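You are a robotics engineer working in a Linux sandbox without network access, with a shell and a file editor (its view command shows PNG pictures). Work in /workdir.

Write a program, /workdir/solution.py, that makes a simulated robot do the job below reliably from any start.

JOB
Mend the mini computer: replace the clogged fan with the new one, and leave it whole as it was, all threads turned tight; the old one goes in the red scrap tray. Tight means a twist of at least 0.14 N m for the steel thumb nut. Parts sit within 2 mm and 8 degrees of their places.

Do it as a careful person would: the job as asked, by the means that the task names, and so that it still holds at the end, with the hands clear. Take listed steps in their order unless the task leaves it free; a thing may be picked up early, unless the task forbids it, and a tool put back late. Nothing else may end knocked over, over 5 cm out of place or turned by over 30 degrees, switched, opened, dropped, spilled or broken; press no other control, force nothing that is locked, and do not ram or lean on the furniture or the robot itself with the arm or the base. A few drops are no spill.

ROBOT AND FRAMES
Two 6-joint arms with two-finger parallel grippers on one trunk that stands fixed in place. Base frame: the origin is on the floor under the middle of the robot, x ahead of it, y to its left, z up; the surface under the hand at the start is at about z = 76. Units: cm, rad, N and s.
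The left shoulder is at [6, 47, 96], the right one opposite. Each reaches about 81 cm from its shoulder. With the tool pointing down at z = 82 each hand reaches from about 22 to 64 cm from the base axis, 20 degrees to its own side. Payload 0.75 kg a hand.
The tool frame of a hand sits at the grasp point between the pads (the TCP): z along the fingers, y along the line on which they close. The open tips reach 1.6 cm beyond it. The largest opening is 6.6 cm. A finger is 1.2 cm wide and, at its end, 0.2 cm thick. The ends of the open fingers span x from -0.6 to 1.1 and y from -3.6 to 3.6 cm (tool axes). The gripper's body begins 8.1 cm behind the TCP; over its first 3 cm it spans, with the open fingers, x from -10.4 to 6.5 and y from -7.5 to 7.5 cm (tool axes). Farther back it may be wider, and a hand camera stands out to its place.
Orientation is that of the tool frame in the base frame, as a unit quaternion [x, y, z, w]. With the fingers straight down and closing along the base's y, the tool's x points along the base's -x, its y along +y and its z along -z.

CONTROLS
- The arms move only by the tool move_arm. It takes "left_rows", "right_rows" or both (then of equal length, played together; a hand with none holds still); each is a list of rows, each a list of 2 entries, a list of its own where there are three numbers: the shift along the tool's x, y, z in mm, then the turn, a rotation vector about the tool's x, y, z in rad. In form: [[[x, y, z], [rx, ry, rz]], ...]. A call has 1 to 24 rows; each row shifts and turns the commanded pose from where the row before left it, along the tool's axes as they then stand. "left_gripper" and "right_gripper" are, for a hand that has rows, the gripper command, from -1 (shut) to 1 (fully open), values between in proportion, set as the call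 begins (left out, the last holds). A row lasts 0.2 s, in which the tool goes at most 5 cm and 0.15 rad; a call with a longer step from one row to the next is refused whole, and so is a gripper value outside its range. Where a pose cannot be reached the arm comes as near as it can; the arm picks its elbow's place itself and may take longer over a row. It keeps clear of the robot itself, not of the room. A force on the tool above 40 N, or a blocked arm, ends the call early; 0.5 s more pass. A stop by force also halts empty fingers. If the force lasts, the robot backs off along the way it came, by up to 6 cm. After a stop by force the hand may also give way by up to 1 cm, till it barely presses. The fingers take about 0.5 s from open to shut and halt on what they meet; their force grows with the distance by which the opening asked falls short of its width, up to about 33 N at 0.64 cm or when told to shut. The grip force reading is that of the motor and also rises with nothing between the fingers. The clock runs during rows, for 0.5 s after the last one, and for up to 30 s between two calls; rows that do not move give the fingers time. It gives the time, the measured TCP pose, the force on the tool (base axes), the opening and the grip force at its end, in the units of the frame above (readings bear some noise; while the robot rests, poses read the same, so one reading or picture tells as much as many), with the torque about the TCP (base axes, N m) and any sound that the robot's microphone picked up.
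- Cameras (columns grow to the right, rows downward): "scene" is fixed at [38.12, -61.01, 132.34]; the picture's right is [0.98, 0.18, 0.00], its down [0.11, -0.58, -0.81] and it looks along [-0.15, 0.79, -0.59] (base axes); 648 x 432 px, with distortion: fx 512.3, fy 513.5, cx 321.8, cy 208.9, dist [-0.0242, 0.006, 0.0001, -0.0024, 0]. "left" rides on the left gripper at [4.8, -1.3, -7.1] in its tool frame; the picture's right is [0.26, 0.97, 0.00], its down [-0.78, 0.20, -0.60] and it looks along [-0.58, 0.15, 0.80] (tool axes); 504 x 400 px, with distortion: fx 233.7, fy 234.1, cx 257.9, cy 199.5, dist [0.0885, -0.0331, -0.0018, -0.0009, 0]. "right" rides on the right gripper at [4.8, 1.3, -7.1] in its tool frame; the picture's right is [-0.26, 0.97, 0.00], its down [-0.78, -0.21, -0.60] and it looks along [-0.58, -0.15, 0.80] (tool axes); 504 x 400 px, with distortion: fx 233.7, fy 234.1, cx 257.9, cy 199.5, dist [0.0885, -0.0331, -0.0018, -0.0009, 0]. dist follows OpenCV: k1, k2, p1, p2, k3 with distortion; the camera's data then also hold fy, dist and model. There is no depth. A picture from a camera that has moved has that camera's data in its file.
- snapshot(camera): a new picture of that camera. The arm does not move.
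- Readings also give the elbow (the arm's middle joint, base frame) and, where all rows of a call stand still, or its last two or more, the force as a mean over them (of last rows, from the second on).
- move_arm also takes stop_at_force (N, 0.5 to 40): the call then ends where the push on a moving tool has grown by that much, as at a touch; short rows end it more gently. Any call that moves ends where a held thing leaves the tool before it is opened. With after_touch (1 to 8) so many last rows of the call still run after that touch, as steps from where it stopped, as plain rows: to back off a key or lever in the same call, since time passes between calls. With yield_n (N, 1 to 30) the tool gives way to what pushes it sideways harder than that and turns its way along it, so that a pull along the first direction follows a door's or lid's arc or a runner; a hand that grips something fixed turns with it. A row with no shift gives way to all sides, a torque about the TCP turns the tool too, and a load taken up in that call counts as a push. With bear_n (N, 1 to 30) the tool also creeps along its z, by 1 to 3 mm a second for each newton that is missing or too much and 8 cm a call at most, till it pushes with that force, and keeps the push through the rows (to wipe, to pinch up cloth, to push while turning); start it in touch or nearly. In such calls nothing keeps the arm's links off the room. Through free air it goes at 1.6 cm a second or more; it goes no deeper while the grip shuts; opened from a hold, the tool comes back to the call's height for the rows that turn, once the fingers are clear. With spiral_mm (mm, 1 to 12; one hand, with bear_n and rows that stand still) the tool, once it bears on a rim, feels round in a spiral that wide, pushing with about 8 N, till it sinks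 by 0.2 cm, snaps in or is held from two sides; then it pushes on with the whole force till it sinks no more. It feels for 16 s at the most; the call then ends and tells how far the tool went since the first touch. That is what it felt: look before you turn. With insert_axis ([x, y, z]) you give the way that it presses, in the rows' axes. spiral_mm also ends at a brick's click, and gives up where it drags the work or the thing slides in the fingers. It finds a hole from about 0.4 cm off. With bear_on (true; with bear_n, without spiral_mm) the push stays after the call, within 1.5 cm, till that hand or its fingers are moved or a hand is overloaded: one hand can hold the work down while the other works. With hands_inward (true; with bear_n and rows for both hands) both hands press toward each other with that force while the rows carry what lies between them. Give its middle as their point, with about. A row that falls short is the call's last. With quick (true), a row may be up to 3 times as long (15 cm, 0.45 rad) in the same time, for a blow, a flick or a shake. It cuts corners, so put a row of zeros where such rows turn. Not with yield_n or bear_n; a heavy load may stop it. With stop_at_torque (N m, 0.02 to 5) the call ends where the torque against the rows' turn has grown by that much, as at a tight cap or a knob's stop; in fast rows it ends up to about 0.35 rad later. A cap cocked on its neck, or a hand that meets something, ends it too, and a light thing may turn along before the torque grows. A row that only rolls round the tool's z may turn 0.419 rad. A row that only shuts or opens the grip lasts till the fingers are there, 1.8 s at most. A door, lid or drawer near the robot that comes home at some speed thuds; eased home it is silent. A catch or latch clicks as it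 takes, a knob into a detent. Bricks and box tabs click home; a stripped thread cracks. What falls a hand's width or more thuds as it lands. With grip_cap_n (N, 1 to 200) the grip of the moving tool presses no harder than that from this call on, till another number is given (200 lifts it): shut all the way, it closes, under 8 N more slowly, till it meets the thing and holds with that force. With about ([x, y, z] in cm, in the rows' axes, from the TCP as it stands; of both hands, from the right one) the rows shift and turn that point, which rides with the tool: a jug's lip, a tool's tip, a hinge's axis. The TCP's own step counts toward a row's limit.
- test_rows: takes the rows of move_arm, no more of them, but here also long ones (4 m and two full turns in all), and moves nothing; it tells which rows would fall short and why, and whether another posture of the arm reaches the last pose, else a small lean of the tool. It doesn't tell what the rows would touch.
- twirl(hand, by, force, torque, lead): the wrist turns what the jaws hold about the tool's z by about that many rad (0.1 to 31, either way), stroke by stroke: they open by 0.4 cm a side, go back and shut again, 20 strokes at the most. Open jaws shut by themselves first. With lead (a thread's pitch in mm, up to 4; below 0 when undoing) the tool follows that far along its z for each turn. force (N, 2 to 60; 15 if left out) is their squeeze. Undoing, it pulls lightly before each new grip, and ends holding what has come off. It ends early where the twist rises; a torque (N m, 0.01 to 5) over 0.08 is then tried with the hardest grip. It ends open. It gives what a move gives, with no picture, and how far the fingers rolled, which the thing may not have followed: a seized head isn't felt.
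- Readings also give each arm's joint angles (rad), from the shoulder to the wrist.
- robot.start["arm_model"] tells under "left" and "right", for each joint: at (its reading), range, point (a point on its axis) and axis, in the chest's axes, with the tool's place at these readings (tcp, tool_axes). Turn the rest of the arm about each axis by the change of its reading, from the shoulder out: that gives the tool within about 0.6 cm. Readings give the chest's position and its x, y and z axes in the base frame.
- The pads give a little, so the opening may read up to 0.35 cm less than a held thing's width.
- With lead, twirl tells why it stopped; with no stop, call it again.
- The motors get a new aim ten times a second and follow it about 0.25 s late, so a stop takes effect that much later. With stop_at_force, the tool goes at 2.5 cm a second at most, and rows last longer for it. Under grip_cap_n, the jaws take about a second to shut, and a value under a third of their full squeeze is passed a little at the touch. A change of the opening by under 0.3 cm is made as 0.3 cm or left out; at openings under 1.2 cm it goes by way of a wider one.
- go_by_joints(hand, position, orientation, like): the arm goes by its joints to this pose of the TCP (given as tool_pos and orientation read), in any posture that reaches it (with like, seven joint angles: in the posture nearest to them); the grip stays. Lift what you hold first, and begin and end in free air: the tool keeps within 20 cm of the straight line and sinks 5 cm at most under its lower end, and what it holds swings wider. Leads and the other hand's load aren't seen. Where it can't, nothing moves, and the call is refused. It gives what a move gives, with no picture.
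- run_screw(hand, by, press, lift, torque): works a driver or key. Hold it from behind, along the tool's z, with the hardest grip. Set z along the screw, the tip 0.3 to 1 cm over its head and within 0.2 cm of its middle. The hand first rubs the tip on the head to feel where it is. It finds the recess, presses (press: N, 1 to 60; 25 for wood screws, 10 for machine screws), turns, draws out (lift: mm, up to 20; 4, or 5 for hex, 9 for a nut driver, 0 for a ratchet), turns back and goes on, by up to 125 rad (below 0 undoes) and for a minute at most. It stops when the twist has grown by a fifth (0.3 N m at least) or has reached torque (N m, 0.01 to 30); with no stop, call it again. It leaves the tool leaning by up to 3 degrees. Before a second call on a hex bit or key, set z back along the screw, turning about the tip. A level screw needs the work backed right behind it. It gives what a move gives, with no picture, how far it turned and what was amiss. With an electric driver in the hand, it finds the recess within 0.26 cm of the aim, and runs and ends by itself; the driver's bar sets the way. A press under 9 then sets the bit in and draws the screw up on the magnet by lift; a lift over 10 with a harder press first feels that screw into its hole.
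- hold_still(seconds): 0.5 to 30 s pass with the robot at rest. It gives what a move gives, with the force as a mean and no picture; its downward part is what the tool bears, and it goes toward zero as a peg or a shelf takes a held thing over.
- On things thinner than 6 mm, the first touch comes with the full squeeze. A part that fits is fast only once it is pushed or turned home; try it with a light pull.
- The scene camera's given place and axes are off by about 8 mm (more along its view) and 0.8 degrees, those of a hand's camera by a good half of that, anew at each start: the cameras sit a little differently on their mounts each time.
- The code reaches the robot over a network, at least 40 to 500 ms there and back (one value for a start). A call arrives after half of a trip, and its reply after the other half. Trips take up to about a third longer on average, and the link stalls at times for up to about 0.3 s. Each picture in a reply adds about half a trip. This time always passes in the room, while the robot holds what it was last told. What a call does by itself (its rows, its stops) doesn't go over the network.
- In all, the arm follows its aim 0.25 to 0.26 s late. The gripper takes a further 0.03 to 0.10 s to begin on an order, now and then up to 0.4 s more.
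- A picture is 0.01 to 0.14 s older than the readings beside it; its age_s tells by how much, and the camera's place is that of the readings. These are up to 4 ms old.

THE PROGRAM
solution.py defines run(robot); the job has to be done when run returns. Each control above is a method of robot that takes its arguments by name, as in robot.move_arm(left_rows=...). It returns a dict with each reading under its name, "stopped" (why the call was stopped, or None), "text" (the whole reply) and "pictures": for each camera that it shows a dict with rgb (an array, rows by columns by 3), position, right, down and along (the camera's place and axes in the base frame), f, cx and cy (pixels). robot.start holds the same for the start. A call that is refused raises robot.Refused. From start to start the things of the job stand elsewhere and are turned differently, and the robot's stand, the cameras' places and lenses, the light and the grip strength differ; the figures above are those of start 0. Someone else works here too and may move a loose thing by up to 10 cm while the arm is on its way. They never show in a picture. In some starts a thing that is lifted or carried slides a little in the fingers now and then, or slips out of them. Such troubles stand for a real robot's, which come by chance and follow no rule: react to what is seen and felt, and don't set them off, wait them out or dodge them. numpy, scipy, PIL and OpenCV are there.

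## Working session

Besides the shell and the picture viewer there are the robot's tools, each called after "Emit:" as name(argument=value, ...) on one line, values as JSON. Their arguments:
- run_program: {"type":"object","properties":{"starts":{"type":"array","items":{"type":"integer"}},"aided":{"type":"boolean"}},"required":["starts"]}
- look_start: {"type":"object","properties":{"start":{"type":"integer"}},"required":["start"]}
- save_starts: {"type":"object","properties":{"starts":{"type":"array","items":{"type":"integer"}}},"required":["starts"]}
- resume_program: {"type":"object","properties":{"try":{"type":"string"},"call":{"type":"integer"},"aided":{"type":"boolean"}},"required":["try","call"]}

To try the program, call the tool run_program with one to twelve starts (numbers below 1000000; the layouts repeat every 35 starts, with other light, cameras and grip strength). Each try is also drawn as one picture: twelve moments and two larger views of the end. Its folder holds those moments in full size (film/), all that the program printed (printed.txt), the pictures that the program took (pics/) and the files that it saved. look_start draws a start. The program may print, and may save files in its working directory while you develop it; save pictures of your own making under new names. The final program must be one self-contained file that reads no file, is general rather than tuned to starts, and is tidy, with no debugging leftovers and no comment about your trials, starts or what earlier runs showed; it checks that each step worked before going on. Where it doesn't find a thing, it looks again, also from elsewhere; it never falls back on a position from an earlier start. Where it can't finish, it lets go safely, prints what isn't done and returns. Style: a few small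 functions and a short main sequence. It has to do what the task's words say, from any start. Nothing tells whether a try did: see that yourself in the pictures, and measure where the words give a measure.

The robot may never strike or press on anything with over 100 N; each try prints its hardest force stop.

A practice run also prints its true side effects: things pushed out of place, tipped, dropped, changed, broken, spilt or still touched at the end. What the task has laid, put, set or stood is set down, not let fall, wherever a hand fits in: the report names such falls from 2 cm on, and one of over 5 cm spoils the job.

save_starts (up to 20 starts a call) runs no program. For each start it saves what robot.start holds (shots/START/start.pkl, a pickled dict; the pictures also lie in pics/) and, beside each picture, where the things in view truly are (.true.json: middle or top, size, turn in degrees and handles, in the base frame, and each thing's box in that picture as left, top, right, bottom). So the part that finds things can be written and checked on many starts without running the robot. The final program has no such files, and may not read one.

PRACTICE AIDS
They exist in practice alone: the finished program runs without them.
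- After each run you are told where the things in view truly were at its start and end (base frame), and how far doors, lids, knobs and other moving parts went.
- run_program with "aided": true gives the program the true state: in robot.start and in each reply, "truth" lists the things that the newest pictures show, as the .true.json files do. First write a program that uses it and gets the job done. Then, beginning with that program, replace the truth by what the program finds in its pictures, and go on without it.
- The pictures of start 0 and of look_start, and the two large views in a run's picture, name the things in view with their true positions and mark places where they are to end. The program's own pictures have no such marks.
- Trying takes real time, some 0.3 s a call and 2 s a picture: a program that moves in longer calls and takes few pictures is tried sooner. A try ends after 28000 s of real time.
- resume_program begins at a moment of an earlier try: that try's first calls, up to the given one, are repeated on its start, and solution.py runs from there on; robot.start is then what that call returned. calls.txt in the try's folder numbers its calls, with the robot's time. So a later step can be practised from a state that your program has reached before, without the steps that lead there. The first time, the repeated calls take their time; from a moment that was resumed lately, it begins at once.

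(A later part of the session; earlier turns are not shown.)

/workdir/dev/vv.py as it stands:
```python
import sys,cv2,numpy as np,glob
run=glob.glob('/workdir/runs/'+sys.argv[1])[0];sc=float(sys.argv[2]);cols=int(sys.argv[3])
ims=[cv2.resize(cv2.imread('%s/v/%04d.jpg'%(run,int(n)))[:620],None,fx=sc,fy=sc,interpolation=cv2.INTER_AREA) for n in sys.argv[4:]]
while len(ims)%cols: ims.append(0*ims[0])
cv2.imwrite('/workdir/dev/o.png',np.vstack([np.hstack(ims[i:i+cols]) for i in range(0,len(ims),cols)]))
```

View /workdir/dev/o.png

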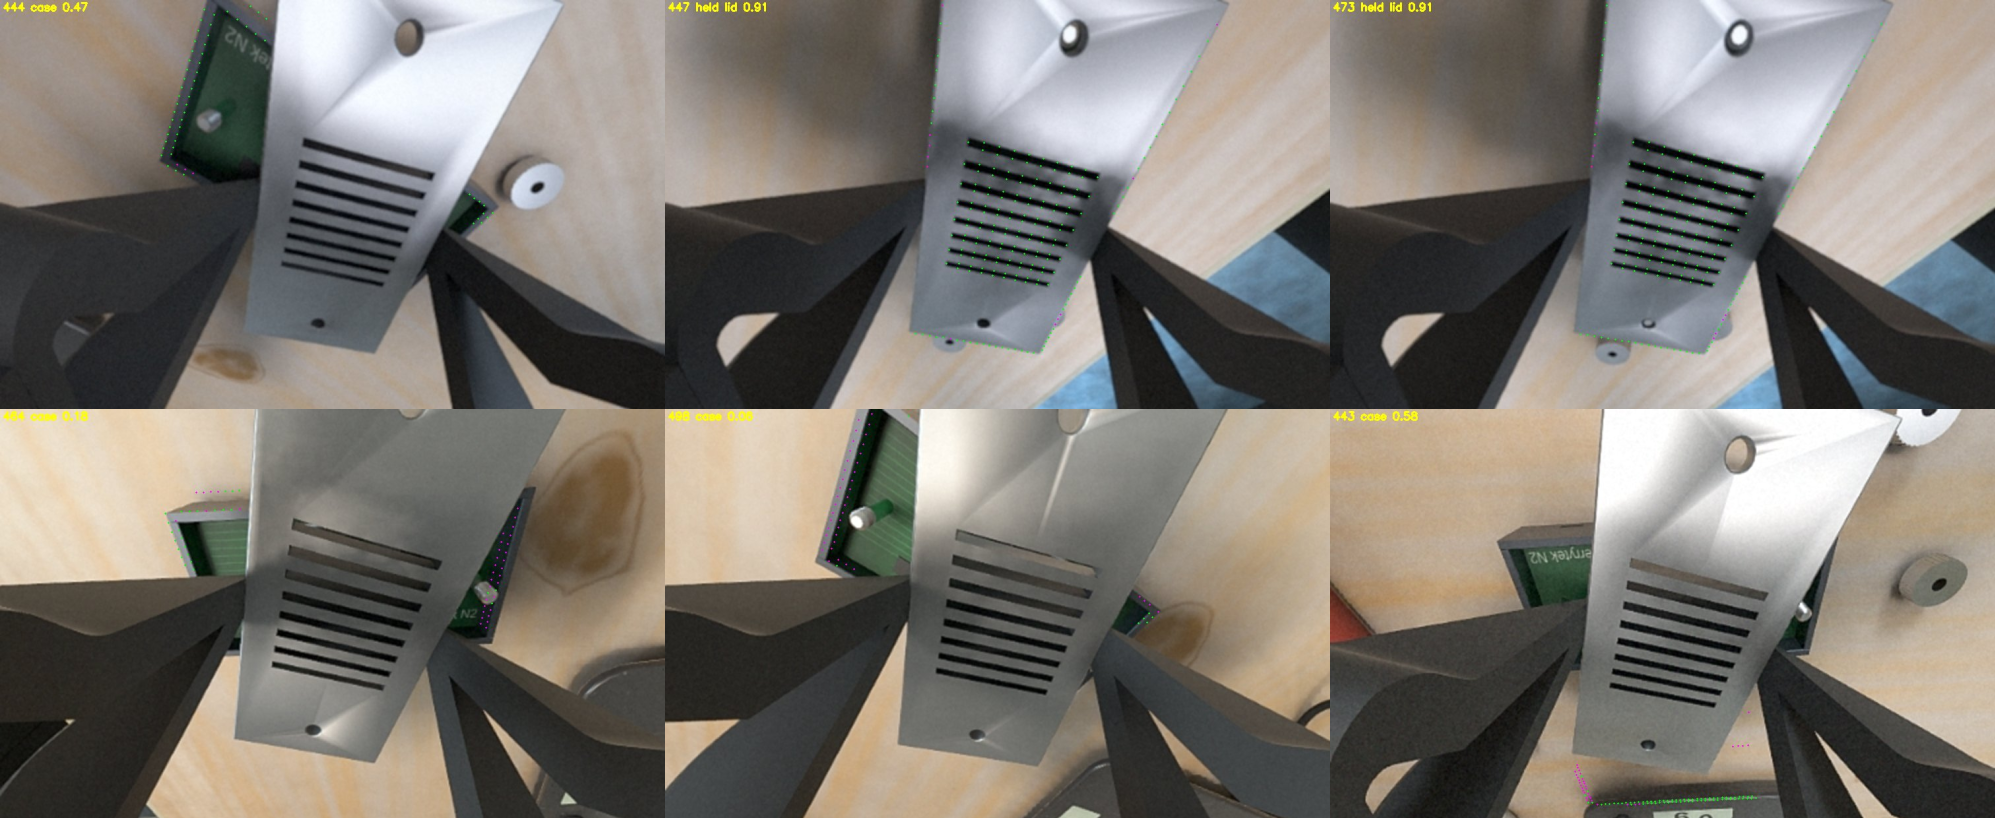

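```bash
cd /workdir/dev; python vv.py 034_start0 .66 3 305 309 311 334 338 340; grep -h "look .* case" ../runs/034_start{1,2,11}/log.txt | awk '$8<0.6' | cut -c1-150 | head -30
```

```text
 464  689.0     look left case False s 0.18 n 60 [43.89 13.3  -0.08] err [-0.11  0.4   0.  ] 0.3 tilt 0 tool [-0.17 -0.19  7.65]
 468  696.0     look left case False s 0.00 n 0 [43.89 13.3  -0.08] err [-0.11  0.4   0.  ] 0.3 tilt 0 tool [-1.85  1.36 15.7 ]
 470  701.7     look left case False s 0.04 n 16 [43.89 13.3  -0.08] err [-0.11  0.4   0.  ] 0.3 tilt 0 tool [ 0.03 -2.6  15.16]
 473  711.5     look left case False s 0.00 n 0 [43.89 13.3  -0.08] err [-0.11  0.4   0.  ] 0.3 tilt 0 tool [ 2.47  0.97 15.63]
 498  754.0     look left case False s 0.06 n 48 [43.89 13.3  -0.08] err [-0.11  0.4   0.  ] 0.3 tilt 0 tool [0.26 0.02 7.42]
 501  758.6     look left case False s 0.02 n 2 [43.89 13.3  -0.08] err [-0.11  0.4   0.  ] 0.3 tilt 0 tool [-2.08  1.69 15.43]
 503  764.4     look left case False s 0.03 n 16 [43.89 13.3  -0.08] err [-0.11  0.4   0.  ] 0.3 tilt 0 tool [-0.28 -2.65 15.65]
 506  773.8     look left case False s 0.00 n 0 [43.89 13.3  -0.08] err [-0.11  0.4   0.  ] 0.3 tilt 0 tool [ 2.52  1.08 15.54]
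 528  805.5     look left case False s 0.07 n 50 [43.89 13.3  -0.08] err [-0.11  0.4   0.  ] 0.3 tilt 0 tool [ 0.47 -0.03  7.48]
 531  810.3     look left case False s 0.00 n 1 [43.89 13.3  -0.08] err [-0.11  0.4   0.  ] 0.3 tilt 0 tool [-2.2   1.6  15.34]
 533  816.0     look left case False s 0.02 n 21 [43.89 13.3  -0.08] err [-0.11  0.4   0.  ] 0.3 tilt 0 tool [-0.26 -2.52 15.56]
 536  825.4     look left case False s 0.00 n 0 [43.89 13.3  -0.08] err [-0.11  0.4   0.  ] 0.3 tilt 0 tool [ 2.66  0.95 15.94]
 568  875.5     look left case False s 0.09 n 50 [44.2  12.75 -0.1 ] err [ 0.2  -0.15  0.  ] -1.0 tilt 0 tool [ 0.36 -0.05  7.54]
  56   88.9 look left case True s 0.59 n 202 [39.12 15.85 -1.03] err [-0.38  0.15  0.  ] 1.7 tilt 0 tool [4.94 0.13 5.21]
  61   93.3   look left case True s 0.59 n 201 [39.15 15.86 -1.03] err [-0.35  0.16  0.  ] 1.8 tilt 0 tool [4.92 0.08 4.97]
 293  433.6   look right case True s 0.54 n 262 [39.18 16.54 -0.73] err [-0.32  0.04  0.  ] 2.0 tilt 0 tool [ 4.97 -0.32  6.41]
 295  435.5   look right case True s 0.51 n 236 [39.16 16.62 -0.73] err [-0.34  0.12  0.  ] 2.1 tilt 0 tool [ 5.17 -0.78  5.19]
 297  437.8   look right case True s 0.56 n 261 [39.09 16.65 -0.73] err [-0.41  0.15  0.  ] 1.9 tilt 0 tool [ 5.08 -0.53  6.6 ]
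 457  694.6     look left case True s 0.47 n 60 [38.75 17.11 -0.74] err [-0.45  0.51  0.  ] 0.6 tilt 0 tool [ 0.26 -0.18  6.79]
 459  697.0   look left case True s 0.49 n 64 [38.74 17.04 -0.74] err [-0.46  0.44  0.  ] 0.6 tilt 0 tool [0.48 0.07 7.15]
 461  698.8   look left case True s 0.51 n 64 [38.76 17.05 -0.74] err [-0.44  0.45  0.  ] 0.5 tilt 0 tool [0.44 0.04 7.46]
 463  700.5   look left case True s 0.50 n 64 [38.76 17.05 -0.74] err [-0.44  0.45  0.  ] 0.6 tilt 0 tool [0.54 0.05 7.47]
 465  702.2   look left case True s 0.52 n 65 [38.76 17.04 -0.74] err [-0.44  0.44  0.  ] 0.6 tilt 0 tool [0.5  0.03 7.51]
 467  703.9   look left case True s 0.50 n 63 [38.71 17.04 -0.74] err [-0.49  0.44  0.  ] 0.5 tilt 0 tool [ 0.42 -0.01  7.41]
 470  706.1 look left case True s 0.49 n 63 [38.77 17.02 -0.74] err [-0.43  0.42  0.  ] 0.6 tilt 0 tool [0.61 0.01 6.97]
 472  707.9 look left case True s 0.48 n 61 [38.72 16.97 -0.74] err [-0.48  0.37  0.  ] 0.8 tilt 0 tool [ 0.18 -0.08  6.75]
 474  709.6 look left case True s 0.48 n 61 [38.73 17.   -0.74] err [-0.47  0.4   0.  ] 0.7 tilt 0 tool [ 0.45 -0.05  6.75]
 476  711.4 look left case True s 0.49 n 63 [38.67 16.96 -0.74] err [-0.53  0.36  0.  ] 0.7 tilt 0 tool [0.32 0.   6.85]
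 478  713.1 look left case True s 0.48 n 62 [38.73 16.98 -0.74] err [-0.47  0.38  0.  ] 0.7 tilt 0 tool [ 0.32 -0.04  6.84]
 576  840.0   look left case True s 0.58 n 207 [39.55 18.18 -1.05] err [-0.35  0.08  0.  ] 1.8 tilt 0 tool [5.07 0.19 5.44]
```

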